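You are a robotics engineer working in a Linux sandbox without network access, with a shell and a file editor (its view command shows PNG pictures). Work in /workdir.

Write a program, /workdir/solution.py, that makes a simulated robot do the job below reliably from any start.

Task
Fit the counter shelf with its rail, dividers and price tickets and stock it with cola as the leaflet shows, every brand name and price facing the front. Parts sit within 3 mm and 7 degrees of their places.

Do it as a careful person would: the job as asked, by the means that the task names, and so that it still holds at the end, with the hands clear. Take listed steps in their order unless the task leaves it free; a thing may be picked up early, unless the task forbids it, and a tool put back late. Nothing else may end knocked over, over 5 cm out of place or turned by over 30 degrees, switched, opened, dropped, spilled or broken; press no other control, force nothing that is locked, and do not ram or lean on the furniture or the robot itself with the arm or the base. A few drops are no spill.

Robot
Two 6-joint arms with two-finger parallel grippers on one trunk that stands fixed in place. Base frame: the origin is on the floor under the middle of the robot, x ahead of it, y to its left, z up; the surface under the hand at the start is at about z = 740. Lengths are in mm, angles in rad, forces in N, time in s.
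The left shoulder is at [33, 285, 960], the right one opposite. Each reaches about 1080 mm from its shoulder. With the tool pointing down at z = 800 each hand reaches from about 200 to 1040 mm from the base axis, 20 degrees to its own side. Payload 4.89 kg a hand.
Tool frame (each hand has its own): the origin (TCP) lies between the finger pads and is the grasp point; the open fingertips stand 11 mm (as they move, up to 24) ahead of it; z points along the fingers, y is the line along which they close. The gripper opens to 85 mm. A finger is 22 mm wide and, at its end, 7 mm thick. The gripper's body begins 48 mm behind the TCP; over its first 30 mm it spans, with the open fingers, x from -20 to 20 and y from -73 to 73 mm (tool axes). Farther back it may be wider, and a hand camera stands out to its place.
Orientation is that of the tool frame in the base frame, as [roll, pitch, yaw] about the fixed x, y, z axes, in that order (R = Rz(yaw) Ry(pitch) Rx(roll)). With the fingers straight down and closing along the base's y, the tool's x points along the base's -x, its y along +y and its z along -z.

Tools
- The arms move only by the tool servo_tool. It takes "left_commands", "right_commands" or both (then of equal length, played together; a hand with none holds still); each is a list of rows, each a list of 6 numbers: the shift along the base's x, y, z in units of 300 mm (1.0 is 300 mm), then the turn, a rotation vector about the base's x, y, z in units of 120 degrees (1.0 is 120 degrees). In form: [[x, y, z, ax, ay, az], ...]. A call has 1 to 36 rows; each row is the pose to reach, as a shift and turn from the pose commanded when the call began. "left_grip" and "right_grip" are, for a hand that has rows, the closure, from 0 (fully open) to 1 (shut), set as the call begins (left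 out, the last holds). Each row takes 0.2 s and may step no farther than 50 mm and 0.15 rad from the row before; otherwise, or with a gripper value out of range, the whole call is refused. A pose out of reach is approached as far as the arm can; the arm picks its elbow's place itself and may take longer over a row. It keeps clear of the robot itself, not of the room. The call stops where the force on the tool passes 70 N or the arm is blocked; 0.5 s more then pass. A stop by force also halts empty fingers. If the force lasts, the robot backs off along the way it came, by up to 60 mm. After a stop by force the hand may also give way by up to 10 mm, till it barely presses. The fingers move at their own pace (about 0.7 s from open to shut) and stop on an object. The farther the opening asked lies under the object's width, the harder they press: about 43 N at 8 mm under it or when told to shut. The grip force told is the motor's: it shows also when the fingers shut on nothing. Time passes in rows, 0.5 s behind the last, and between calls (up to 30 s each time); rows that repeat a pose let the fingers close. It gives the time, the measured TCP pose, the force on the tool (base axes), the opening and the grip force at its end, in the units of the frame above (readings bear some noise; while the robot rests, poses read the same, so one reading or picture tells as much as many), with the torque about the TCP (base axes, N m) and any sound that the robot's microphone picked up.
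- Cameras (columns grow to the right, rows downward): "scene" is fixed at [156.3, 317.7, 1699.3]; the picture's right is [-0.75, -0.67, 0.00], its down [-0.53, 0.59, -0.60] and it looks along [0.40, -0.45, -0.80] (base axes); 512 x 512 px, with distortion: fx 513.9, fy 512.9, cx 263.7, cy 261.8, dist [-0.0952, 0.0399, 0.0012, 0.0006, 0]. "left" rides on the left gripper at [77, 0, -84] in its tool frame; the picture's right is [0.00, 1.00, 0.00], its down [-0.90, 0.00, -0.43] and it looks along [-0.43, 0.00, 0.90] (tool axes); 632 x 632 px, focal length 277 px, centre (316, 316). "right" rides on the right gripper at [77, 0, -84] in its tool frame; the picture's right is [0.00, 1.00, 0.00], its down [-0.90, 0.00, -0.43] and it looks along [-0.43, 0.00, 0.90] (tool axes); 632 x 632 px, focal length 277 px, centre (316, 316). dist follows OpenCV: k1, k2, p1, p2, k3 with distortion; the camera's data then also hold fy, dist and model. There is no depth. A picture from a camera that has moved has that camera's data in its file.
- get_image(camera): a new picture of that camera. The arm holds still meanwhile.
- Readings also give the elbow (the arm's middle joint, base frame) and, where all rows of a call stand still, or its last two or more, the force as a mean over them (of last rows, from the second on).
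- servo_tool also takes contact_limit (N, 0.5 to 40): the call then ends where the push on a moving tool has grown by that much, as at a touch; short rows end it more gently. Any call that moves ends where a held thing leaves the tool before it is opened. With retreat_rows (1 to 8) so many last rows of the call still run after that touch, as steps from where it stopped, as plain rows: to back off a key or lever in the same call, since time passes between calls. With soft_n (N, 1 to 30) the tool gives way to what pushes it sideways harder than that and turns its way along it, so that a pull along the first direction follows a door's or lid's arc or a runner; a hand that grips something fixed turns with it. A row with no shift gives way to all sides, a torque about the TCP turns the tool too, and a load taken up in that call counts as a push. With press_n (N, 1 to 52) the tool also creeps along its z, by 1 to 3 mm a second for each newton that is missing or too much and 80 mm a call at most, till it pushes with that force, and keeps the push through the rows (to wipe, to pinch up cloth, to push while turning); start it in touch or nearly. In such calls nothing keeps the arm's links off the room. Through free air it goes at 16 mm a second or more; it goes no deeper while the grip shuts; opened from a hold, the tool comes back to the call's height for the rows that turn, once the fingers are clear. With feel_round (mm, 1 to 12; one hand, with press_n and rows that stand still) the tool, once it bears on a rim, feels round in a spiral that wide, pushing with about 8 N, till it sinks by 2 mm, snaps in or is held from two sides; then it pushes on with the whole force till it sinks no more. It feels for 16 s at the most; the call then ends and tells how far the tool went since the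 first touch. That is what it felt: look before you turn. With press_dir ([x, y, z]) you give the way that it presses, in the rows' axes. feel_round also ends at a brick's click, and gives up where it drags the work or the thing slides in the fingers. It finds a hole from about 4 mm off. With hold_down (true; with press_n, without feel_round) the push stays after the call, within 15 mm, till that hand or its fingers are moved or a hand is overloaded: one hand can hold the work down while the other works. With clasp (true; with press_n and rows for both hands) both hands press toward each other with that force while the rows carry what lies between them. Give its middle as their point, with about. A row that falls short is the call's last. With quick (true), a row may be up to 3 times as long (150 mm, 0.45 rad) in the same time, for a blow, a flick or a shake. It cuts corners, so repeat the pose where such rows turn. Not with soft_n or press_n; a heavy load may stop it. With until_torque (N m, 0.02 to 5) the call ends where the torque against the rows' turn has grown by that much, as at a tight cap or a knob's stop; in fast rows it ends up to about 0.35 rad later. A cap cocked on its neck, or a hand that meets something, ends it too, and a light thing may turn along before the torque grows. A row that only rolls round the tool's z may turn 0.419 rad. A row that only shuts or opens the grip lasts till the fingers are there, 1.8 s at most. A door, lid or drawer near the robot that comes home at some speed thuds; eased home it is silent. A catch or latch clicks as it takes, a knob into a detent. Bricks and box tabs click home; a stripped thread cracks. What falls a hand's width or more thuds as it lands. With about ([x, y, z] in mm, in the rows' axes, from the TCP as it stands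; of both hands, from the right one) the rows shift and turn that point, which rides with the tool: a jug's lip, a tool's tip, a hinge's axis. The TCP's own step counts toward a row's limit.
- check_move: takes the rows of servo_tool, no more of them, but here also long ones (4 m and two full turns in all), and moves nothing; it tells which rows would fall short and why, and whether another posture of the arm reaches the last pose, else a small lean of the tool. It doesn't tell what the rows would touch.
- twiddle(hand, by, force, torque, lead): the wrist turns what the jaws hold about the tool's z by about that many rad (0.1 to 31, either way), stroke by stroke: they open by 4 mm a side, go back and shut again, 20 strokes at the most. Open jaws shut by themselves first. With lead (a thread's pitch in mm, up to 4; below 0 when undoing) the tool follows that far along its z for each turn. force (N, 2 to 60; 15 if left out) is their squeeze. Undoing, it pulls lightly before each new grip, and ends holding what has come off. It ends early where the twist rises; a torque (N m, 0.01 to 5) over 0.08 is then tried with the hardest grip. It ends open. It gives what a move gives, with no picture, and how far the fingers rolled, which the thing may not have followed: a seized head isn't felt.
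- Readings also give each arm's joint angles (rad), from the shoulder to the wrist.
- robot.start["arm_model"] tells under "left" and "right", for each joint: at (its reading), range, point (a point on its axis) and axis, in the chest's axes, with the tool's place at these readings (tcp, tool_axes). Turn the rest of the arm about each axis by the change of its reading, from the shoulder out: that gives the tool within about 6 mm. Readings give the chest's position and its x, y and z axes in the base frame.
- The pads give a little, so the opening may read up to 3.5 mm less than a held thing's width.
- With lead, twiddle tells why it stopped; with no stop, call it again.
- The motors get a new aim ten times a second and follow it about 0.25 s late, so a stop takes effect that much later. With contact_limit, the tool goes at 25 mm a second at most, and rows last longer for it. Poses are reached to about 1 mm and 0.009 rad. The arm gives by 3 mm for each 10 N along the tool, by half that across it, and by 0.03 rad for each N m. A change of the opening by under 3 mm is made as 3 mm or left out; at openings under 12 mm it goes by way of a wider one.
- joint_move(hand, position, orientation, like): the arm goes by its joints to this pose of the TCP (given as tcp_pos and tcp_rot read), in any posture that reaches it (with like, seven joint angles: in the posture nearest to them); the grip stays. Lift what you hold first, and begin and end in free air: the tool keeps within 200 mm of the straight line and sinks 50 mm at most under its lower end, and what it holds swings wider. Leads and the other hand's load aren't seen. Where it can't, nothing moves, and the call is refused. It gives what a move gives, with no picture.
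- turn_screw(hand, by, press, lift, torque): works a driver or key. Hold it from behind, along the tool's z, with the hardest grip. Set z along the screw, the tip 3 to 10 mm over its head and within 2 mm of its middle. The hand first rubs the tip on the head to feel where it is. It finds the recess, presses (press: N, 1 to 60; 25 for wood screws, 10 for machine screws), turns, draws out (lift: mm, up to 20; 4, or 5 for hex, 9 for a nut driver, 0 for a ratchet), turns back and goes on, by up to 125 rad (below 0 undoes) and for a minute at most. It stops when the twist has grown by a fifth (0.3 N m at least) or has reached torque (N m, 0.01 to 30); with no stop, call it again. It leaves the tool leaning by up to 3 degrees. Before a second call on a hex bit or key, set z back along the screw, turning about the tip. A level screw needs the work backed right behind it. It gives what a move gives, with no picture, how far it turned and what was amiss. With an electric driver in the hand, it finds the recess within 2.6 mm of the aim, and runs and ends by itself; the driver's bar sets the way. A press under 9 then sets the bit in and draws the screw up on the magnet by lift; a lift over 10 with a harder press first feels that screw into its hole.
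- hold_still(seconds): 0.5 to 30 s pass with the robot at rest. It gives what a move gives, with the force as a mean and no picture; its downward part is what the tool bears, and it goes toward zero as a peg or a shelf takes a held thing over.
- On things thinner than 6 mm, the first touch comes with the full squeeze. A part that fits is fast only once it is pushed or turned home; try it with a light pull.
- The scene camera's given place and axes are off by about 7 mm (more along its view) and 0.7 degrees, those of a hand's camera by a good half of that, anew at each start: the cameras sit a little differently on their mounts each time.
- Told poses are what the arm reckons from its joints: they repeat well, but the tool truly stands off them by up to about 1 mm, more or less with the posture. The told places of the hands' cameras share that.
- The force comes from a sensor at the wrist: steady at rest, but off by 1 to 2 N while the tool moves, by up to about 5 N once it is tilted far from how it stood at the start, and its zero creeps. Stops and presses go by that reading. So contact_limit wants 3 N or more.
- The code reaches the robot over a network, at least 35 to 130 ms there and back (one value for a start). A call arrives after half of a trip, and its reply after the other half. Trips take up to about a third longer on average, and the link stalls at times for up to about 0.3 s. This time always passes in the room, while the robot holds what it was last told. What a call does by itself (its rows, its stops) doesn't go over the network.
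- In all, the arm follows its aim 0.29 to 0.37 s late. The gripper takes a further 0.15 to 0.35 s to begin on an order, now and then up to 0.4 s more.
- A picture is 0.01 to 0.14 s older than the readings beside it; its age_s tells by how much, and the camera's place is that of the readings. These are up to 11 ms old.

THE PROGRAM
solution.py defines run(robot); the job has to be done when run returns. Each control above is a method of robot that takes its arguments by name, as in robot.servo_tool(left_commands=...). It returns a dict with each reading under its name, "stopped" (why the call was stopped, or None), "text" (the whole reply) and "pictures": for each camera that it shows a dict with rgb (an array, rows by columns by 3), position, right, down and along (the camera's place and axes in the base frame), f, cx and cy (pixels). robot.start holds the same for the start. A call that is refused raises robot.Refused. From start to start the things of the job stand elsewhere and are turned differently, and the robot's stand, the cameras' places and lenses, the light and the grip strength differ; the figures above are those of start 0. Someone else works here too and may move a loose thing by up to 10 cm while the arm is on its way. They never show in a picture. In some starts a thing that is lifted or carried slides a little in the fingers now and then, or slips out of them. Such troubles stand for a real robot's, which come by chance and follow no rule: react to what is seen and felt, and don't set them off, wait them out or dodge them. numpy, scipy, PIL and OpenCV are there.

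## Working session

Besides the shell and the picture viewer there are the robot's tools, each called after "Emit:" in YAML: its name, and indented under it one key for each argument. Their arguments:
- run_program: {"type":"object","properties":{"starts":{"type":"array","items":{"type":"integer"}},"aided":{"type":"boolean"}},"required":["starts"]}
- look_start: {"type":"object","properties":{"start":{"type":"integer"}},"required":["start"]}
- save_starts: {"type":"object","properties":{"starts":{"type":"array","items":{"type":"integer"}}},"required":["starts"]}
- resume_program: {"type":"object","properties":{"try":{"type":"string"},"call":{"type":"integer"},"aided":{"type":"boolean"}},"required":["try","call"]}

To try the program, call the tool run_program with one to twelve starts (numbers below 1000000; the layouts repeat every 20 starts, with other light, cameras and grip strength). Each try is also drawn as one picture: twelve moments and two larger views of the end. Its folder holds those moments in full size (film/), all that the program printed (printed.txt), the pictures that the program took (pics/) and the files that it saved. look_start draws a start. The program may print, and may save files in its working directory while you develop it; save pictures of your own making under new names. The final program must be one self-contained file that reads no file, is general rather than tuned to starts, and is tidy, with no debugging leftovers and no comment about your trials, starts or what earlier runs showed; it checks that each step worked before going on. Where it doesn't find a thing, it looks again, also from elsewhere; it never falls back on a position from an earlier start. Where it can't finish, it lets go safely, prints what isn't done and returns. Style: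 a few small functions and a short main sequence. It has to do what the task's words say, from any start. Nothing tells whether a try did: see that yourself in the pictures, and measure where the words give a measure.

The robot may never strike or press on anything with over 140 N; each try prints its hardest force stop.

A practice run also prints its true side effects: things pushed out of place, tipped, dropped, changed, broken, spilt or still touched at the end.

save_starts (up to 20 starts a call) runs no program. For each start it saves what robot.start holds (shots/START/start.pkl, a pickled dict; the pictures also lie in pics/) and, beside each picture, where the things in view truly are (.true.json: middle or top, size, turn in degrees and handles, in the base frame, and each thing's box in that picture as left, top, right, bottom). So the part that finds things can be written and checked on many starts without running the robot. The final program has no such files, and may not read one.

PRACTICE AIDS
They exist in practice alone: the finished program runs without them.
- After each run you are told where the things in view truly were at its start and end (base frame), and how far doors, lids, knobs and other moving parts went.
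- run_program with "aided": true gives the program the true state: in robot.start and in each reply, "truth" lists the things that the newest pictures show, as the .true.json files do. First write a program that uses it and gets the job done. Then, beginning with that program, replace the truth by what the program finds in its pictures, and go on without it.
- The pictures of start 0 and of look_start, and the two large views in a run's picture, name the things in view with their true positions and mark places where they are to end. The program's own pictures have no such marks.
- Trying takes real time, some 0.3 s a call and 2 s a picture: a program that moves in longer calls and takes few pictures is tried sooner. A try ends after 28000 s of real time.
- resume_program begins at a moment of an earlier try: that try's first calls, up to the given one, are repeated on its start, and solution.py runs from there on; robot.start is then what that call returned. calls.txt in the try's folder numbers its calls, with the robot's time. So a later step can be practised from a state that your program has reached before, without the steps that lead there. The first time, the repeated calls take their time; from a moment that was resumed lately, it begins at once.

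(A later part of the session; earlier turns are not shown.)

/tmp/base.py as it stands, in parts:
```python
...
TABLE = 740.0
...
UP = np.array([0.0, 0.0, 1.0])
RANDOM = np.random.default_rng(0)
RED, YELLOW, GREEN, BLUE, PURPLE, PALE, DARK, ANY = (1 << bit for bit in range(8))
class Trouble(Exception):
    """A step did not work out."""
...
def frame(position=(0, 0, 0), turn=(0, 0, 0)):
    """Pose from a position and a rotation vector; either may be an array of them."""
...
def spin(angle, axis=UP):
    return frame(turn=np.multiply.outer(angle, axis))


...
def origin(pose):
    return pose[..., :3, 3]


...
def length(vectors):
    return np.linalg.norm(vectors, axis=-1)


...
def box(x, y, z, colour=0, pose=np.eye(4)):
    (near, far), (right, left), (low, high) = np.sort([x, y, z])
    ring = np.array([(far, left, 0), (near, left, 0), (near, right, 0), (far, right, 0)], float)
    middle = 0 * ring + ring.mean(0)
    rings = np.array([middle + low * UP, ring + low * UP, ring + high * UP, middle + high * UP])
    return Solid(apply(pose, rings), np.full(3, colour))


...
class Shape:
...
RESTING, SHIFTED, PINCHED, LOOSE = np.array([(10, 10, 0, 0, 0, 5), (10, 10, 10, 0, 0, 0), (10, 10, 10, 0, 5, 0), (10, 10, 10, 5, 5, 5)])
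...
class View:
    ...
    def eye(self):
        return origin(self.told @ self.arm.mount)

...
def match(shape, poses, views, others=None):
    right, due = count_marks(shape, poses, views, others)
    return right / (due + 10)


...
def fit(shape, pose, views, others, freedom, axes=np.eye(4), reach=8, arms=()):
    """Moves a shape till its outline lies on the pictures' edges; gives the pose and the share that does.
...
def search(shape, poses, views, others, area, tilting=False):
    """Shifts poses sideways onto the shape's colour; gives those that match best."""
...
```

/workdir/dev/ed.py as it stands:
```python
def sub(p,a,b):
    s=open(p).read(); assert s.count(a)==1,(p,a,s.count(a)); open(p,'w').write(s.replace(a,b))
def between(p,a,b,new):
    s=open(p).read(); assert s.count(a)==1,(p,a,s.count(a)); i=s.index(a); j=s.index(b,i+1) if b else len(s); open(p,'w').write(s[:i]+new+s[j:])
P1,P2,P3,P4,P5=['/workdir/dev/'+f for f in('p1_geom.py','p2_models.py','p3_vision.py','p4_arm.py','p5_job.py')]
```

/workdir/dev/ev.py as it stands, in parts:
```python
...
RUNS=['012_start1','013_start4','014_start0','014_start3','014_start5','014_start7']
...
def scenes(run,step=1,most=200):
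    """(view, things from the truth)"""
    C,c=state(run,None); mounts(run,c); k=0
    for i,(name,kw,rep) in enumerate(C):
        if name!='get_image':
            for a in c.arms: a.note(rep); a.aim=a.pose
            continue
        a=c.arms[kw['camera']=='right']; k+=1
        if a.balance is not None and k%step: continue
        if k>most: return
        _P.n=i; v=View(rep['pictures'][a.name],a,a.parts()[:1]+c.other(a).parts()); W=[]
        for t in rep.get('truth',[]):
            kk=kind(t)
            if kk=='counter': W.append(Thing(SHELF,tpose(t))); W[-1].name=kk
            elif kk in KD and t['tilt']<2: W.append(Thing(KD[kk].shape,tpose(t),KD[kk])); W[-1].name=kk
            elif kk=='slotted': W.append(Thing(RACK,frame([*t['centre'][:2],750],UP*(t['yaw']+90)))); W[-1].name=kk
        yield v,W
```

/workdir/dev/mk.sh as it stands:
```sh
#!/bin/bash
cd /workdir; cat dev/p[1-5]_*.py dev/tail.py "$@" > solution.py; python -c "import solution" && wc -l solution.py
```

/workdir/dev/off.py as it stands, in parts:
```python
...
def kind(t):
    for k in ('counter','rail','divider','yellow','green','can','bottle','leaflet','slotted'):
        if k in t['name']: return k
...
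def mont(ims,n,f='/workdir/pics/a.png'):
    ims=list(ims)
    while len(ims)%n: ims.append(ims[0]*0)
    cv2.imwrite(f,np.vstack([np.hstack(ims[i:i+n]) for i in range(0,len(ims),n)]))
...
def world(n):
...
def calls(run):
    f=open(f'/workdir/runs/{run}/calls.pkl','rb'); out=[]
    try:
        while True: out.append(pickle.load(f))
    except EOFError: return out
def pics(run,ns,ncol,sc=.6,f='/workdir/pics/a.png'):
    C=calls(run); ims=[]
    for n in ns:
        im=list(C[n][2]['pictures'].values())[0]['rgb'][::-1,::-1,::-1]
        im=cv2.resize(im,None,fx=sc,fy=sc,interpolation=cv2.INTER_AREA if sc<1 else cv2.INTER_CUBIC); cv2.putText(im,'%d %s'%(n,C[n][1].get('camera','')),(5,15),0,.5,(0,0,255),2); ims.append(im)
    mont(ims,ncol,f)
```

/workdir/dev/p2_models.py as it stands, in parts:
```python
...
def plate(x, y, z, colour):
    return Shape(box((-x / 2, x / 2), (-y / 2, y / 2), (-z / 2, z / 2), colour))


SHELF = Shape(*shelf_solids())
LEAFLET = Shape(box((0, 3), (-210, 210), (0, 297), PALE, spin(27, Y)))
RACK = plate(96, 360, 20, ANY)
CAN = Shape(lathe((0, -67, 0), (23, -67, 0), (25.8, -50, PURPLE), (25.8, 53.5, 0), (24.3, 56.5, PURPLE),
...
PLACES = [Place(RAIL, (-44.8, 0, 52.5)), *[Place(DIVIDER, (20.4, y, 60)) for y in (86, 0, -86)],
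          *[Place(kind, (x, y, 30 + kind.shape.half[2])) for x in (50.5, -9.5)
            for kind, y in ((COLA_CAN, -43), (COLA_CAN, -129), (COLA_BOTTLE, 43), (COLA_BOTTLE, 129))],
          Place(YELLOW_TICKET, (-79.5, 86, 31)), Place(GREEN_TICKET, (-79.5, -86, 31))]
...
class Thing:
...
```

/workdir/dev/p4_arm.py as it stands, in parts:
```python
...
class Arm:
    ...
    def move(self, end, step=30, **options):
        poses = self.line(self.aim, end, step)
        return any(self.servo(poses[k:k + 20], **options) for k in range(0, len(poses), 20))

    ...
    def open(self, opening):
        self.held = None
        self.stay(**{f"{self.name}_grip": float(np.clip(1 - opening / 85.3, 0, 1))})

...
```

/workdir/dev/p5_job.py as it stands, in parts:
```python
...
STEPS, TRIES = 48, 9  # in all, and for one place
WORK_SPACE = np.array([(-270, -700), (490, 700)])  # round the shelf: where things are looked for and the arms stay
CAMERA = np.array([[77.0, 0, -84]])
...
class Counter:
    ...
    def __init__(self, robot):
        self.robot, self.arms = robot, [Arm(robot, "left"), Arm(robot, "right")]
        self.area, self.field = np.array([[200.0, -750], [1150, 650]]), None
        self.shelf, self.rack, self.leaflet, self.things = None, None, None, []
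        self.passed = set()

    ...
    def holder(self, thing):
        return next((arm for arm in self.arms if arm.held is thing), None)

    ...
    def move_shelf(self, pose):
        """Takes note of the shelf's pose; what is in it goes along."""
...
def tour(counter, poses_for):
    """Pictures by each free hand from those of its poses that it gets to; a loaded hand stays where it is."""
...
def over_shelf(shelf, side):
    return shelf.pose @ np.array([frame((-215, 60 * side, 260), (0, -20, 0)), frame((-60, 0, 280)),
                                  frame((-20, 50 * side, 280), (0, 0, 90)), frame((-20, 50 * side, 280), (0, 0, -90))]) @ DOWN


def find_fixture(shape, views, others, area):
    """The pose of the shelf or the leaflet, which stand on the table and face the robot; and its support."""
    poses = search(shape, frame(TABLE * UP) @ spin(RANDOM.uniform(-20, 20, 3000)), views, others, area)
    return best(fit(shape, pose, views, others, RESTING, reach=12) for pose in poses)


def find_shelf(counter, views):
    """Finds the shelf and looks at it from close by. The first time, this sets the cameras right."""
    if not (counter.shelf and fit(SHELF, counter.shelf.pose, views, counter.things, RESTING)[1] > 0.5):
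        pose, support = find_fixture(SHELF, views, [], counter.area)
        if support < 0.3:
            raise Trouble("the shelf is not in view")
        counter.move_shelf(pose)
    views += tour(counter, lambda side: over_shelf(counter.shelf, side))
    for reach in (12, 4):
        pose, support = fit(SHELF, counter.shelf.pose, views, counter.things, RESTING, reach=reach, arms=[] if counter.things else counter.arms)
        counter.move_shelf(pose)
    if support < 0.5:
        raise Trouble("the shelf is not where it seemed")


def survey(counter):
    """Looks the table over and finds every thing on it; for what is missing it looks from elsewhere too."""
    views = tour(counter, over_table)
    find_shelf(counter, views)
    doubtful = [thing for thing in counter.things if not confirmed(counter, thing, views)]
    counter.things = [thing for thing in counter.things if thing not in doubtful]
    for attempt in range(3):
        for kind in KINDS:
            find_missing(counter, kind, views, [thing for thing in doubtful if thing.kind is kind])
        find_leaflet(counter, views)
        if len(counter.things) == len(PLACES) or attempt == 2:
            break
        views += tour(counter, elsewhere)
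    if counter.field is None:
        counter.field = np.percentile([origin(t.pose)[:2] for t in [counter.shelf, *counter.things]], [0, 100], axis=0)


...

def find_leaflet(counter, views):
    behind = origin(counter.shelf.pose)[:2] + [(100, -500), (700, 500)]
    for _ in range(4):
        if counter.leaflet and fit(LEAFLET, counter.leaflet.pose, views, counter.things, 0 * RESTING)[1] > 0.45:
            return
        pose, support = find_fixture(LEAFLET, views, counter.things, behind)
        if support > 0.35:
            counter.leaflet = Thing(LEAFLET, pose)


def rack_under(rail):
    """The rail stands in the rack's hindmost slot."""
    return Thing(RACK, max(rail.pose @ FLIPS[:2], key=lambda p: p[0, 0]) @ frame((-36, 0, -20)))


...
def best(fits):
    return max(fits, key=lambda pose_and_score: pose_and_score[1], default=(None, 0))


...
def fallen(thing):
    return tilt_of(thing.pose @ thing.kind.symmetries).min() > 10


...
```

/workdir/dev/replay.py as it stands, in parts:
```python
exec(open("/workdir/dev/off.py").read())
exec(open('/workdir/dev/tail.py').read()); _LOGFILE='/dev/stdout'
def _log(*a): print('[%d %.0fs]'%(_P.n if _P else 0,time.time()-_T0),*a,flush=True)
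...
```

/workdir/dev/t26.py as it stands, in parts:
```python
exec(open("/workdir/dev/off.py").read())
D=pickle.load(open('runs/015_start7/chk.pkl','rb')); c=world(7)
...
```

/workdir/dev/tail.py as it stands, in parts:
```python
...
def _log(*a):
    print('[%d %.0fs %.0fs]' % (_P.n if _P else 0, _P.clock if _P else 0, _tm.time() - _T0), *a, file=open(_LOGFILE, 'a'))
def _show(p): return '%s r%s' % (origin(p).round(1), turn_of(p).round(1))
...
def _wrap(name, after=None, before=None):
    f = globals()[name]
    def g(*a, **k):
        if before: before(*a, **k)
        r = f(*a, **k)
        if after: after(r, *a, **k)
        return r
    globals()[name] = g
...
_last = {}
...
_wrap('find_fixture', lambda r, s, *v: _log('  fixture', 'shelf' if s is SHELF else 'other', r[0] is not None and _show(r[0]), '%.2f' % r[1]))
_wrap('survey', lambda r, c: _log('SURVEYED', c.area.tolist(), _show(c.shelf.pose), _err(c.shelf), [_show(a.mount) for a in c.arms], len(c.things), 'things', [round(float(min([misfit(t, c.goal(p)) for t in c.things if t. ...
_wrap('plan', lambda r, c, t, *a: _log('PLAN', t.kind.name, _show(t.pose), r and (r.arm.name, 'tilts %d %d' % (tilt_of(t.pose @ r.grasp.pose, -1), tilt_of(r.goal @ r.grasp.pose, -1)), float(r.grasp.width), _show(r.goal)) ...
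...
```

View /workdir/pics/a.png

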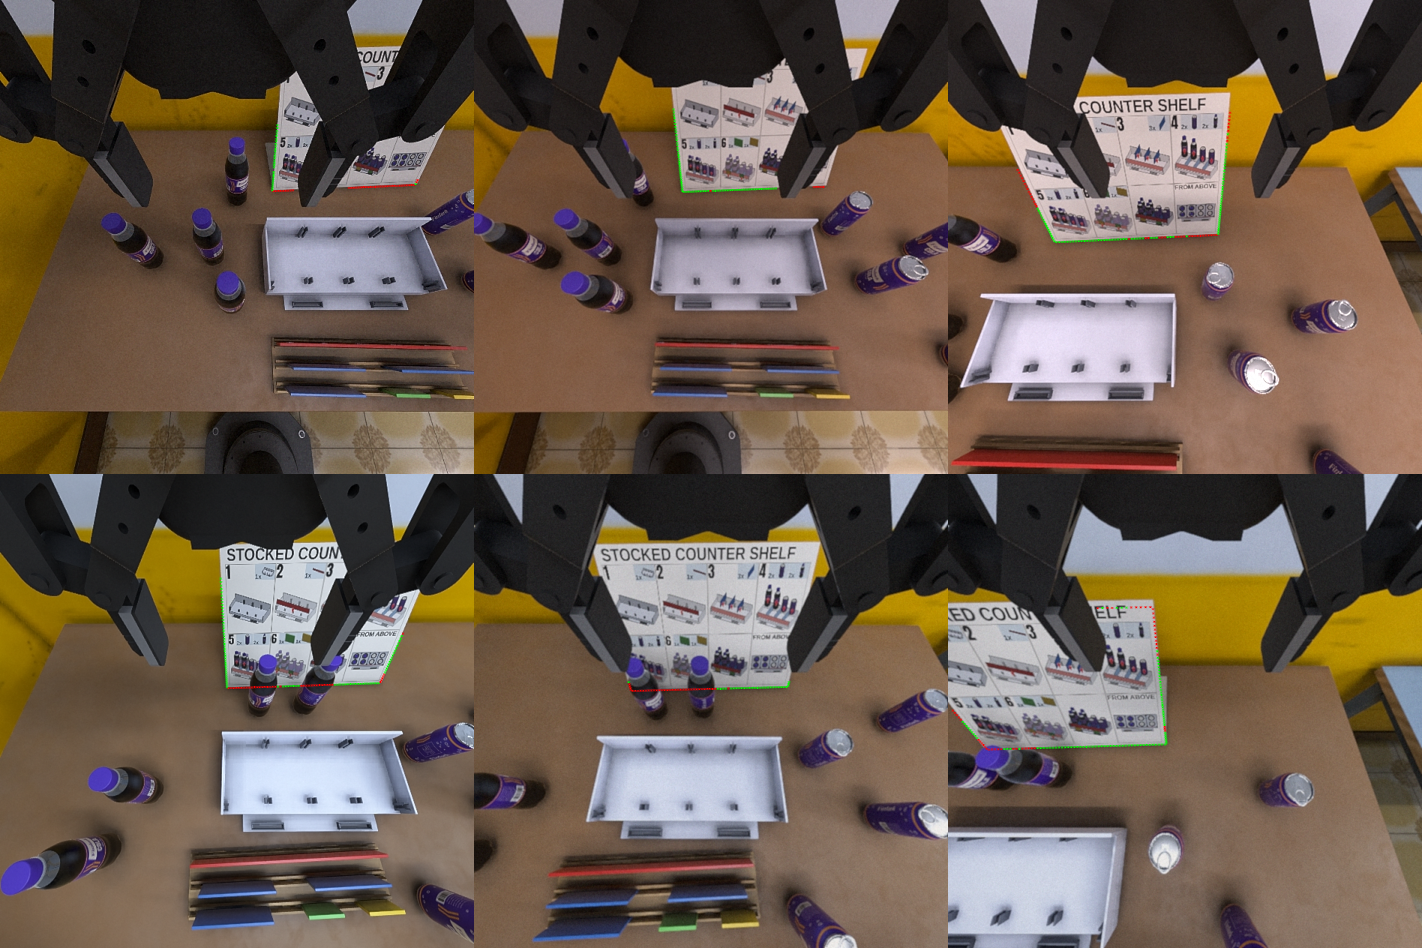

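```bash
cd /workdir && python - <<'E'
import sys; sys.path.insert(0,'dev')
from ed import *
sub(P2,"RACK = plate(","ROUND_LEAFLET = Shape(box((0, 3), (-235, 235), (-20, 297), PALE, spin(27, Y)))\nRACK = plate(")
between(P5,"def find_leaflet(","def rack_under(",'''def find_leaflet(counter, views):
    """The leaflet stands behind the shelf; it is pale up to its border and not beyond."""
    if counter.leaflet and fit(LEAFLET, counter.leaflet.pose, views, counter.things, 0 * RESTING)[1] > 0.5:
        return
    poses = counter.shelf.pose @ frame(RANDOM.uniform((130, -300, 0), (430, 300, 0), (5000, 3))) @ spin(RANDOM.uniform(-15, 15, 5000))
    contrast = match(LEAFLET, poses, views) - match(ROUND_LEAFLET, poses, views)
    pose, support = best(fit(LEAFLET, pose, views, counter.things, RESTING, reach=12) for pose in poses[np.argsort(-contrast)[:8]])
    if support > 0.45:
        counter.leaflet = Thing(LEAFLET, pose)


''')
between(P5,"def find_fixture(","def find_shelf(","")
sub(P5,"        pose, support = find_fixture(SHELF, views, [], counter.area)\n","""        poses = search(SHELF, frame(TABLE * UP) @ spin(RANDOM.uniform(-20, 20, 3000)), views, [], counter.area)
        pose, support = best(fit(SHELF, pose, views, [], RESTING, reach=12) for pose in poses)
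""")
sub(P5,"        if len(counter.things) == len(PLACES) or attempt == 2:","        if counter.leaflet and len(counter.things) == len(PLACES) or attempt == 2:")
s=open('dev/tail.py').read()
import re
s=re.sub(r"_wrap\('find_fixture'.*\n","_wrap('find_leaflet', lambda r, c, v: _log('  leaflet', c.leaflet and _show(c.leaflet.pose), '%.2f' % _last['support']))\n",s).replace("c.area.tolist(), ","")
open('dev/tail.py','w').write(s)
E
cat > dev/t27.py <<'E'
exec(open("/workdir/dev/ev.py").read())
for run in RUNS:
    S=list(scenes(run,1,14)); V=[s[0] for s in S]; n=int(run.split('start')[1]); w=world(n)
    for k in range(2):
        w.leaflet=None; t=time.time(); find_leaflet(w,V)
    poses=search(SHELF, frame(TABLE * UP) @ spin(RANDOM.uniform(-20, 20, 3000)), V[:6], [], np.array([[200.0, -750], [1150, 650]]))
    print(run,[(int(length(origin(p-w.shelf.pose))),round(float(s),2)) for p,s in (fit(SHELF,p,V[:6],[],RESTING,reach=12) for p in poses)])
E
python dev/t27.py
```

```text
[41 6s]   leaflet [791.5 -11.3 740. ] r[0.  0.  3.7] 0.51
[41 10s]   leaflet [791.5 -11.3 740. ] r[0.  0.  3.7] 0.37
012_start1 [(0, 0.71), (385, 0.28), (358, 0.26), (426, 0.23), (467, 0.24), (475, 0.22), (523, 0.22), (420, 0.25), (544, 0.21), (370, 0.25), (591, 0.16), (569, 0.21)]
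[43 18s]   leaflet [998.4 148.4 740. ] r[ 0.   0.  -4.2] 0.86
[43 22s]   leaflet [998.4 148.5 740. ] r[ 0.   0.  -4.2] 0.69
013_start4 [(0, 0.73), (368, 0.34), (479, 0.37), (389, 0.38), (484, 0.17), (513, 0.24), (41, 0.22), (91, 0.17), (398, 0.34), (109, 0.15), (387, 0.26), (182, 0.18)]
[41 30s]   leaflet [ 877.9 -222.6  740. ] r[0.  0.  3.3] 0.42
[41 35s]   leaflet [ 877.9 -222.6  740. ] r[0.  0.  3.3] 0.56
014_start0 [(0, 0.71), (504, 0.24), (412, 0.3), (439, 0.27), (351, 0.34), (564, 0.25), (519, 0.27), (491, 0.25), (336, 0.34), (506, 0.19), (423, 0.24), (651, 0.21)]
[41 43s]   leaflet [ 950.1 -115.7  740. ] r[0. 0. 3.] 0.85
[41 47s]   leaflet [ 950.  -115.7  740. ] r[0. 0. 3.] 0.85
014_start3 [(0, 0.75), (427, 0.32), (517, 0.27), (374, 0.35), (363, 0.31), (528, 0.24), (489, 0.28), (450, 0.3), (428, 0.31), (531, 0.2), (388, 0.25), (109, 0.18)]
[41 55s]   leaflet [784.4 -85.8 740. ] r[0.  0.  1.8] 0.74
[41 59s]   leaflet [784.5 -85.8 740. ] r[0.  0.  1.8] 0.74
014_start5 [(0, 0.69), (473, 0.24), (531, 0.22), (406, 0.26), (350, 0.3), (587, 0.26), (493, 0.22), (346, 0.28), (705, 0.21), (565, 0.19), (668, 0.16), (650, 0.2)]
[42 67s]   leaflet [818.8 -55.6 740. ] r[ 0.   0.  -3.9] 0.73
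[42 72s]   leaflet [818.8 -55.6 740. ] r[ 0.   0.  -3.9] 0.53
014_start7 [(0, 0.69), (421, 0.26), (329, 0.42), (513, 0.28), (377, 0.3), (450, 0.25), (494, 0.27), (567, 0.24), (365, 0.25), (478, 0.3), (568, 0.25), (495, 0.21)]
```

```bash
cd /workdir && python - <<'E'
import sys; sys.path.insert(0,'dev')
from ed import *
between(P5,"def find_shelf(","def survey(",'''def find_shelf(counter, views):
    """Finds the shelf and looks at it from close by. Till the things are known, this sets the cameras right too."""
    if not counter.things:
        counter.shelf, counter.area = None, REACH
        for arm in counter.arms:
            arm.mount = np.eye(4)
    if not (counter.shelf and fit(SHELF, counter.shelf.pose, views, counter.things, RESTING)[1] > 0.45):
        poses = search(SHELF, frame(TABLE * UP) @ spin(RANDOM.uniform(-20, 20, 3000)), views, [], counter.area)
        near = [counter.shelf.pose] if counter.shelf else []
        pose, support = best(fit(SHELF, pose, views, counter.things, RESTING, reach=12) for pose in near + poses)
        if support < 0.3:
            raise Trouble("the shelf is not in view")
        counter.move_shelf(pose)
    views += tour(counter, lambda side: over_shelf(counter.shelf, side))
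    for reach in (12, 4):
        pose, support = fit(SHELF, counter.shelf.pose, views, counter.things, RESTING, reach=reach, arms=[] if counter.things else counter.arms)
        counter.move_shelf(pose)
    if support < (0.4 if counter.things else 0.5):
        raise Trouble("the shelf is not where it seemed")


''')
sub(P5,"np.array([[200.0, -750], [1150, 650]]), None","REACH, None")
sub(P5,"WORK_SPACE = ","REACH = np.array([(200, -750), (1150, 650)])  # where the shelf is looked for\nWORK_SPACE = ")
E
cat > dev/x_drop.py <<'E'

# ---- drop harness
_R = np.random.default_rng()
_servo, _take, _next = Arm.servo, take, next_place
_left = {}
def take(counter, move):
    giver = counter.holder(move.thing); _take(counter, move); k = move.thing.kind.name
    _left.setdefault(k, _DROPS.get(k, 0))
    move.arm.drop_in = None
    if _left[k] and not giver and not fallen(move.thing) and not getattr(counter, 'dirty', 0):
        _left[k] -= 1; move.arm.drop_in = int(_R.integers(*_ROWS)); counter.dirty = 1
_put = put_in
def put_in(counter, move):
    _put(counter, move); counter.dirty = 0
def _drop_servo(s, poses, **o):
    n = getattr(s, 'drop_in', None)
    if s.held and n is not None:
        if n >= len(poses) and not o: s.drop_in -= len(poses); return _servo(s, poses, **o)
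        s.drop_in = None
        if o: return _servo(s, poses, **o)
        if n: _servo(s, poses[:n])
        g = s.grasp; _log('DROP', s.held.kind.name, _show(s.held.pose))
        _servo(s, poses[n:n + 2], **{s.name + '_grip': max(0, 1 - (g.width + 16) / 85.3)})
        _servo(s, np.array([s.aim] * 3), **{s.name + '_grip': min(1, 1 - (g.width - g.squeeze) / 85.3)})
        return _servo(s, poses[n + 2:], **o) if len(poses) > n + 2 else False
    return _servo(s, poses, **o)
Arm.servo = _drop_servo
def next_place(counter, tries):
    for i, p in enumerate(PLACES):
        if i not in _ONLY: tries[p] = 99
    return _next(counter, tries)
TRIES = 7
E
cat > /tmp/cfg.py <<'E'
_DROPS = {'divider': 1, 'yellow ticket': 1, 'can': 1, 'bottle': 1}; _ROWS = (2, 9); _ONLY = [1, 4, 6, 12]
E
dev/mk.sh dev/x_drop.py /tmp/cfg.py
```

```text
1432 solution.py
```

Emit:
run_program:
  starts: [2,6,8,9]
  aided: true

```text
start 2: the program ran to its end; ended at 1841 s after 801 calls; force stops 0; side effects: none; picture: runs/016_start2/film.png
truly, at the start (base frame, mm): front rail middle [542.0, -44.0, 770.0], turned -84.0 degrees; shelf divider middle [497.0, 44.0, 778.0], turned -84.0 degrees; shelf divider middle [516.0, -139.0, 778.0], turned -84.0 degrees; shelf divider middle [460.0, 48.0, 778.0], turned -84.0 degrees; yellow price ticket middle [485.0, -191.0, 773.0], turned -84.0 degrees; green price ticket middle [475.0, -96.0, 773.0], turned -84.0 degrees; small cola bottle middle [765.0, 340.0, 838.0], turned 100.0 degrees; small cola bottle middle [873.0, 123.0, 838.0], turned 47.0 degrees; small cola bottle middle [639.0, 268.0, 838.0], turned 93.0 degrees; small cola bottle middle [546.0, 185.0, 838.0], turned -178.0 degrees; slim cola can middle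 [873.0, -285.0, 807.0], turned 47.0 degrees; slim cola can middle [508.0, -427.0, 807.0], turned 111.0 degrees; slim cola can middle [636.0, -495.0, 807.0], turned 162.0 degrees; slim cola can middle [660.0, -361.0, 807.0], turned -70.0 degrees; counter shelf middle [677.0, -100.0, 790.0], turned -90.0 degrees; slotted block middle [506.0, -48.0, 750.0], turned -84.0 degrees
truly, at the end (base frame, mm): front rail middle [542.0, -44.0, 770.0], turned -84.0 degrees; shelf divider middle [699.0, -14.0, 800.0], turned 0.0 degrees; shelf divider middle [516.0, -139.0, 778.0], turned -84.0 degrees; shelf divider middle [460.0, 48.0, 778.0], turned -84.0 degrees; yellow price ticket middle [534.0, -104.0, 773.0], turned -87.0 degrees; green price ticket middle [475.0, -96.0, 773.0], turned -84.0 degrees; small cola bottle middle [765.0, 340.0, 838.0], turned 100.0 degrees; small cola bottle middle [727.0, -59.0, 868.0], turned -92.0 degrees; small cola bottle middle [639.0, 268.0, 838.0], turned 93.0 degrees; small cola bottle middle [546.0, 185.0, 838.0], turned -178.0 degrees; slim cola can middle [800.0, -464.0, 807.0], turned 61.0 degrees; slim cola can middle [508.0, -427.0, 807.0], turned 111.0 degrees; slim cola can middle [636.0, -495.0, 807.0], turned 162.0 degrees; slim cola can middle [728.0, -143.0, 837.0], turned -90.0 degrees
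Looking again: the divider slipped out.
Looking again: the can slipped out.
Looking again: the can has moved.
Looking again: the bottle slipped out.
Looking again: the yellow ticket slipped out.
Looking again: no yellow ticket is where it can be gripped.
Looking again: no yellow ticket is where it can be gripped.
Looking again: no yellow ticket is where it can be gripped.
Looking again: no yellow ticket is where it can be gripped.
Looking again: no yellow ticket is where it can be gripped.
Looking again: no yellow ticket is where it can be gripped.
Not done: rail at (-44.8, 0), divider at (20.4, 0), divider at (20.4, -86), can at (50.5, -129), bottle at (50.5, 129), can at (-9.5, -43), can at (-9.5, -129), bottle at (-9.5, 43), bottle at (-9.5, 129), yellow ticket at (-79.5, 86), green ticket at (-79.5, -86)

start 6: the program ran to its end; ended at 2014 s after 895 calls; force stops 0; side effects: none; picture: runs/016_start6/film.png
truly, at the start (base frame, mm): front rail middle [588.0, -49.0, 770.0], turned -83.0 degrees; shelf divider middle [540.0, 38.0, 778.0], turned -83.0 degrees; shelf divider middle [564.0, -145.0, 778.0], turned -83.0 degrees; shelf divider middle [503.0, 41.0, 778.0], turned -83.0 degrees; yellow price ticket middle [534.0, -197.0, 773.0], turned -83.0 degrees; green price ticket middle [522.0, -103.0, 773.0], turned -83.0 degrees; small cola bottle middle [885.0, 408.0, 838.0], turned -138.0 degrees; small cola bottle middle [729.0, 251.0, 838.0], turned -155.0 degrees; small cola bottle middle [880.0, 260.0, 838.0], turned 119.0 degrees; small cola bottle middle [655.0, 344.0, 838.0], turned 129.0 degrees; slim cola can middle [771.0, -246.0, 807.0], turned -6.0 degrees; slim cola can middle [602.0, -314.0, 807.0], turned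 -112.0 degrees; slim cola can middle [809.0, -373.0, 807.0], turned 103.0 degrees; slim cola can middle [655.0, -426.0, 807.0], turned 75.0 degrees; slotted block middle [552.0, -53.0, 750.0], turned -83.0 degrees; counter shelf middle [727.0, 0.0, 790.0], turned -90.0 degrees
truly, at the end (base frame, mm): front rail middle [587.0, -49.0, 770.0], turned -82.0 degrees; shelf divider middle [611.0, 58.0, 749.0], turned -83.0 degrees; shelf divider middle [563.0, -145.0, 778.0], turned -82.0 degrees; shelf divider middle [502.0, 41.0, 778.0], turned -83.0 degrees; yellow price ticket middle [648.0, 85.0, 771.0], turned -90.0 degrees; green price ticket middle [521.0, -103.0, 773.0], turned -82.0 degrees; small cola bottle middle [885.0, 408.0, 838.0], turned -138.0 degrees; small cola bottle middle [777.0, 42.0, 868.0], turned -86.0 degrees; small cola bottle middle [880.0, 260.0, 838.0], turned 119.0 degrees; small cola bottle middle [650.0, 350.0, 838.0], turned 140.0 degrees; slim cola can middle [777.0, -43.0, 837.0], turned -90.0 degrees; slim cola can middle [602.0, -314.0, 807.0], turned -112.0 degrees; slim cola can middle [809.0, -373.0, 807.0], turned 103.0 degrees; slim cola can middle [655.0, -426.0, 807.0], turned 75.0 degrees
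Looking again: the divider slipped out.
Looking again: the fingers missed the divider.
Looking again: the fingers missed the divider.
Looking again: the fingers missed the divider.
Looking again: the fingers missed the divider.
Looking again: the fingers missed the divider.
Looking again: the fingers missed the divider.
Looking again: the bottle slipped out.
Looking again: the fingers missed the bottle.
Looking again: the fingers missed the bottle.
Looking again: the yellow ticket slipped out.
Not done: rail at (-44.8, 0), divider at (20.4, 86), divider at (20.4, 0), divider at (20.4, -86), can at (50.5, -129), bottle at (50.5, 129), can at (-9.5, -43), can at (-9.5, -129), bottle at (-9.5, 43), bottle at (-9.5, 129), green ticket at (-79.5, -86)

start 8: the program ran to its end; ended at 1028 s after 450 calls; force stops 0; side effects: none; picture: runs/016_start8/film.png
truly, at the start (base frame, mm): front rail middle [536.0, 50.0, 770.0], turned -90.0 degrees; shelf divider middle [500.0, 142.0, 778.0], turned -90.0 degrees; shelf divider middle [500.0, -42.0, 778.0], turned -90.0 degrees; shelf divider middle [464.0, 150.0, 778.0], turned -90.0 degrees; yellow price ticket middle [464.0, -90.0, 773.0], turned -90.0 degrees; green price ticket middle [464.0, 5.0, 773.0], turned -90.0 degrees; small cola bottle middle [519.0, 317.0, 838.0], turned -140.0 degrees; small cola bottle middle [653.0, 364.0, 838.0], turned -37.0 degrees; small cola bottle middle [828.0, -43.0, 838.0], turned -145.0 degrees; small cola bottle middle [593.0, 516.0, 838.0], turned 129.0 degrees; slim cola can middle [588.0, -225.0, 807.0], turned -79.0 degrees; slim cola can middle [715.0, -342.0, 807.0], turned 87.0 degrees; slim cola can middle [808.0, -181.0, 807.0], turned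 -8.0 degrees; slim cola can middle [479.0, -309.0, 807.0], turned 74.0 degrees; slotted block middle [500.0, 50.0, 750.0], turned -90.0 degrees; counter shelf middle [677.0, 50.0, 790.0], turned -90.0 degrees
truly, at the end (base frame, mm): front rail middle [536.0, 50.0, 770.0], turned -90.0 degrees; shelf divider middle [698.0, 136.0, 800.0], turned 0.0 degrees; shelf divider middle [500.0, -42.0, 778.0], turned -90.0 degrees; shelf divider middle [464.0, 150.0, 778.0], turned -90.0 degrees; yellow price ticket middle [598.0, 136.0, 771.0], turned -90.0 degrees; green price ticket middle [464.0, 5.0, 773.0], turned -90.0 degrees; small cola bottle middle [519.0, 317.0, 838.0], turned -140.0 degrees; small cola bottle middle [727.0, 93.0, 868.0], turned -89.0 degrees; small cola bottle middle [828.0, -43.0, 838.0], turned -145.0 degrees; slim cola can middle [728.0, 6.0, 837.0], turned -90.0 degrees; slim cola can middle [715.0, -342.0, 807.0], turned 87.0 degrees; slim cola can middle [893.0, -170.0, 767.0], turned -85.0 degrees; slim cola can middle [479.0, -309.0, 807.0], turned 74.0 degrees
Looking again: the divider slipped out.
Looking again: the can slipped out.
Looking again: the bottle slipped out.
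Looking again: the yellow ticket slipped out.
Not done: rail at (-44.8, 0), divider at (20.4, 0), divider at (20.4, -86), can at (50.5, -129), bottle at (50.5, 129), can at (-9.5, -43), can at (-9.5, -129), bottle at (-9.5, 43), bottle at (-9.5, 129), green ticket at (-79.5, -86)

start 9: the program ran to its end; ended at 1800 s after 757 calls; force stops 0; side effects: none; picture: runs/016_start9/film.png
truly, at the start (base frame, mm): front rail middle [469.0, -103.0, 770.0], turned -91.0 degrees; shelf divider middle [434.0, -10.0, 778.0], turned -91.0 degrees; shelf divider middle [432.0, -194.0, 778.0], turned -91.0 degrees; shelf divider middle [398.0, -2.0, 778.0], turned -91.0 degrees; yellow price ticket middle [395.0, -242.0, 773.0], turned -91.0 degrees; green price ticket middle [396.0, -147.0, 773.0], turned -91.0 degrees; small cola bottle middle [800.0, 130.0, 838.0], turned 71.0 degrees; small cola bottle middle [421.0, 135.0, 838.0], turned 22.0 degrees; small cola bottle middle [501.0, 255.0, 838.0], turned 93.0 degrees; small cola bottle middle [770.0, 45.0, 838.0], turned 89.0 degrees; slim cola can middle [675.0, -339.0, 807.0], turned -171.0 degrees; slim cola can middle [861.0, -336.0, 807.0], turned 108.0 degrees; slim cola can middle [772.0, -277.0, 807.0], turned -21.0 degrees; slim cola can middle [672.0, -520.0, 807.0], turned -69.0 degrees; counter shelf middle [627.0, -100.0, 790.0], turned -90.0 degrees; slotted block middle [433.0, -102.0, 750.0], turned -91.0 degrees
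truly, at the end (base frame, mm): front rail middle [469.0, -103.0, 770.0], turned -91.0 degrees; shelf divider middle [508.0, -22.0, 746.0], turned -90.0 degrees; shelf divider middle [432.0, -194.0, 778.0], turned -91.0 degrees; shelf divider middle [398.0, -2.0, 778.0], turned -91.0 degrees; yellow price ticket middle [548.0, -13.0, 771.0], turned -90.0 degrees; green price ticket middle [396.0, -147.0, 773.0], turned -91.0 degrees; small cola bottle middle [800.0, 130.0, 838.0], turned 71.0 degrees; small cola bottle middle [421.0, 135.0, 838.0], turned 22.0 degrees; small cola bottle middle [501.0, 255.0, 838.0], turned 93.0 degrees; small cola bottle middle [677.0, -57.0, 868.0], turned -88.0 degrees; slim cola can middle [675.0, -339.0, 807.0], turned -171.0 degrees; slim cola can middle [861.0, -336.0, 807.0], turned 108.0 degrees; slim cola can middle [676.0, -143.0, 837.0], turned -92.0 degrees; slim cola can middle [672.0, -520.0, 807.0], turned -69.0 degrees
Looking again: the divider slipped out.
Looking again: the fingers missed the divider.
Looking again: the fingers missed the divider.
Looking again: the fingers missed the divider.
Looking again: the fingers missed the divider.
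Looking again: the fingers missed the divider.
Looking again: the fingers missed the divider.
Looking again: the bottle slipped out.
Looking again: the yellow ticket slipped out.
Not done: rail at (-44.8, 0), divider at (20.4, 86), divider at (20.4, 0), divider at (20.4, -86), can at (50.5, -129), bottle at (50.5, 129), can at (-9.5, -43), can at (-9.5, -129), bottle at (-9.5, 43), bottle at (-9.5, 129), green ticket at (-79.5, -86)
```

```bash
cd /workdir && cat > dev/lg2.sh <<'E'
#!/bin/bash
# digest of one run: events, and the measures of things that are tilted or faint
awk '/DROP|TROUBLE|stopped|ASIDE|EXAMINE|PLAN|PUT|taken|Error|END/ {print; next} /measure/ { if ($0 !~ /tilt 0\.[0-9]\/0$/ || /False/) print }' /workdir/runs/$1/log.txt | sed -E 's/^\[([0-9]+) [0-9]+s ([0-9]+)s\]/\1 \2s/; s/\[ +/[/g; s/ +/ /g; s/\. / /g; s/\.\]/]/g' | cut -c1-${2:-170}
E
chmod +x dev/lg2.sh; for s in 6 9; do echo == $s; dev/lg2.sh 016_start$s | head -24; done
```

```text
== 6
44 163s PLAN divider [540.3 37.3 778 ] r[0 0 97.3] ('left', 'tilts 0 0', 4.0, '[747.5 85.5 800 ] r[0 0 180]')
51 193s taken [540.4 36.7 778 ] r[0 0 97] 0.84 4.0 ERR [0.4 -1.3 0 ] yaw 0.0 tilt 0.0/0
53 197s DROP divider [605.9 53.1 858.8] r[-0.1 -0.1 124.7]
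55 200s TROUBLE the divider slipped out support 0.84
100 317s measure divider 0.55 [575.9 79.4 750 ] r[7.4 -123.7 -123.7] [0.55, 0.55, 0.47, 0.55] 14 ERR [-35.1 26.4 1 ] yaw 88.9 tilt 90.0/88
100 318s EXAMINE divider
112 354s measure divider 0.46 [576.8 74.6 750 ] r[9.1 -122.9 -122.9] [0.52, 0.17, 0.46, 0.43] 3 ERR [-34.2 21.6 1 ] yaw -89.5 tilt 90.0/88
112 354s PLAN divider [576.8 74.6 750 ] r[9.1 -122.9 -122.9] None
112 355s PLAN divider [576.8 74.6 750 ] r[9.1 -122.9 -122.9] ('left', 'tilts 0 45', 60.0, '[560 0 1040] r[0 166.3 68.9]')
121 370s TROUBLE the fingers missed the divider support 0.52
166 453s measure divider 0.53 [576.5 75.3 750 ] r[7.6 -123.7 -123.7] [0.53, 0.31, 0.53, 0.52] 14 ERR [-35.5 26.3 1 ] yaw 89.0 tilt 90.0/88
166 453s EXAMINE divider
178 482s measure divider 0.50 [577.2 70.1 750 ] r[9.7 -122.6 -122.6] [0.55, 0.03, 0.49, 0.5] 3 ERR [-34.8 21.1 1 ] yaw -89.0 tilt 90.0/88
178 483s PLAN divider [577.2 70.1 750 ] r[9.7 -122.6 -122.6] None
178 483s PLAN divider [577.2 70.1 750 ] r[9.7 -122.6 -122.6] ('left', 'tilts 0 44', 60.0, '[560 0 1040] r[45 0 0]')
188 503s TROUBLE the fingers missed the divider support 0.44
234 598s measure divider 0.57 [575.4 81.6 750 ] r[7.4 -123.8 -123.8] [0.5, 0.54, 0.57, 0.57] 14 ERR [-35.6 26.6 1 ] yaw 88.8 tilt 90.0/88
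234 598s EXAMINE divider
246 632s measure divider 0.48 [577 76.6 750 ] r[9.7 -122.6 -122.6] [0.53, 0.4, 0.48, 0.48] 3 ERR [-34 21.6 1 ] yaw -89.0 tilt 90.0/88
246 633s PLAN divider [577 76.6 750 ] r[9.7 -122.6 -122.6] None
246 633s PLAN divider [577 76.6 750 ] r[9.7 -122.6 -122.6] ('right', 'tilts 0 44', 60.0, '[560 0 1040] r[-0 68.9 166.3]')
256 656s TROUBLE the fingers missed the divider support 0.55
301 754s measure divider 0.57 [575.1 85.7 750 ] r[7.6 -123.7 -123.7] [0.57, 0.56, 0.57, 0.56] 14 ERR [-34.9 26.7 1 ] yaw 89.0 tilt 90.0/88
301 754s EXAMINE divider
== 9
44 168s PLAN divider [434.2 -9.2 778 ] r[-0 -0 -90.7] ('right', 'tilts 0 0', 4.0, '[647.6 -12.5 800 ] r[-0 -0 -179.9]')
51 198s taken [434 -8.4 778 ] r[-0 -0 -90.7] 0.86 4.1 ERR [0 1.6 0 ] yaw 0.3 tilt 0.0/0
53 202s DROP divider [467.8 -8.8 858.1] r[-0.1 -0 -105.5]
55 205s TROUBLE the divider slipped out support 0.86
100 323s measure divider 0.49 [476.7 4.5 748 ] r[1.4 126.6 126.6] [0.4, 0.26, 0.49, 0.43] 14 ERR [-31.3 33.5 1 ] yaw 88.7 tilt 90.0/82
100 323s EXAMINE divider
114 370s measure divider 0.17 [476.5 6.5 748 ] r[1.7 126.5 126.5] [0.22, 0.19, 0.17, 0.12] 3 ERR [-31.5 35.5 1 ] yaw 88.5 tilt 90.0/82
114 370s PLAN divider [476.5 6.5 748 ] r[1.7 126.5 126.5] None
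114 370s PLAN divider [476.5 6.5 748 ] r[1.7 126.5 126.5] ('left', 'tilts 0 45', 60.0, '[560 0 1040] r[0 166.3 68.9]')
123 385s TROUBLE the fingers missed the divider support 0.57
168 468s measure divider 0.45 [476.7 3.6 748 ] r[1.1 126.8 126.8] [0.63, 0.51, 0.45, 0.35] 14 ERR [-31.3 32.6 2 ] yaw 89.0 tilt 90.0/82
168 468s EXAMINE divider
182 507s measure divider 0.31 [476.9 1.9 748 ] r[0.1 127.2 127.2] [0.4, 0.02, 0.31, 0.27] 3 ERR [-31.1 30.9 2 ] yaw 89.9 tilt 90.0/82
182 507s PLAN divider [476.9 1.9 748 ] r[0.1 127.2 127.2] None
182 507s PLAN divider [476.9 1.9 748 ] r[0.1 127.2 127.2] ('right', 'tilts 0 44', 60.0, '[560 0 1040] r[-0 68.9 166.3]')
192 526s TROUBLE the fingers missed the divider support 0.53
237 620s measure divider 0.46 [476.4 2.2 748 ] r[0.9 126.9 126.9] [0.58, 0.49, 0.46, 0.37] 14 ERR [-31.6 32.2 2 ] yaw 89.2 tilt 90.0/82
237 620s EXAMINE divider
251 662s measure divider 0.31 [476.8 1.3 748 ] r[0.3 127.1 127.1] [0.4, 0.26, 0.31, 0.28] 3 ERR [-31.2 31.3 2 ] yaw 89.7 tilt 90.0/82
251 662s PLAN divider [476.8 1.3 748 ] r[0.3 127.1 127.1] None
251 663s PLAN divider [476.8 1.3 748 ] r[0.3 127.1 127.1] ('right', 'tilts 0 45', 60.0, '[560 0 1040] r[135 0 0]')
262 686s TROUBLE the fingers missed the divider support 0.35
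308 784s measure divider 0.47 [476.5 7 748 ] r[1.3 126.7 126.7] [0.51, 0.26, 0.47, 0.34] 14 ERR [-31.5 33 2 ] yaw 88.8 tilt 90.0/82
308 784s EXAMINE divider
```

```bash
cd /workdir && cat > dev/t28.py <<'E'
exec(open("/workdir/dev/off.py").read())
ims=[]
for run,lo,hi in eval(sys.argv[1]):
    C=calls(run)
    for n in [i for i in range(lo,hi+1) if C[i][0]=='get_image']:
        im=list(C[n][2]['pictures'].values())[0]['rgb'][::-1,::-1,::-1][110:560,90:540].copy(); cv2.putText(im,'%s %d %s'%(run[4:],n,C[n][1].get('camera','')),(5,15),0,.5,(0,0,255),2); ims.append(im)
    del C
mont(ims,int(sys.argv[2]))
E
python dev/t28.py "[('016_start6',101,121),('016_start9',101,123)]" 4
```

```text
(no output)
```

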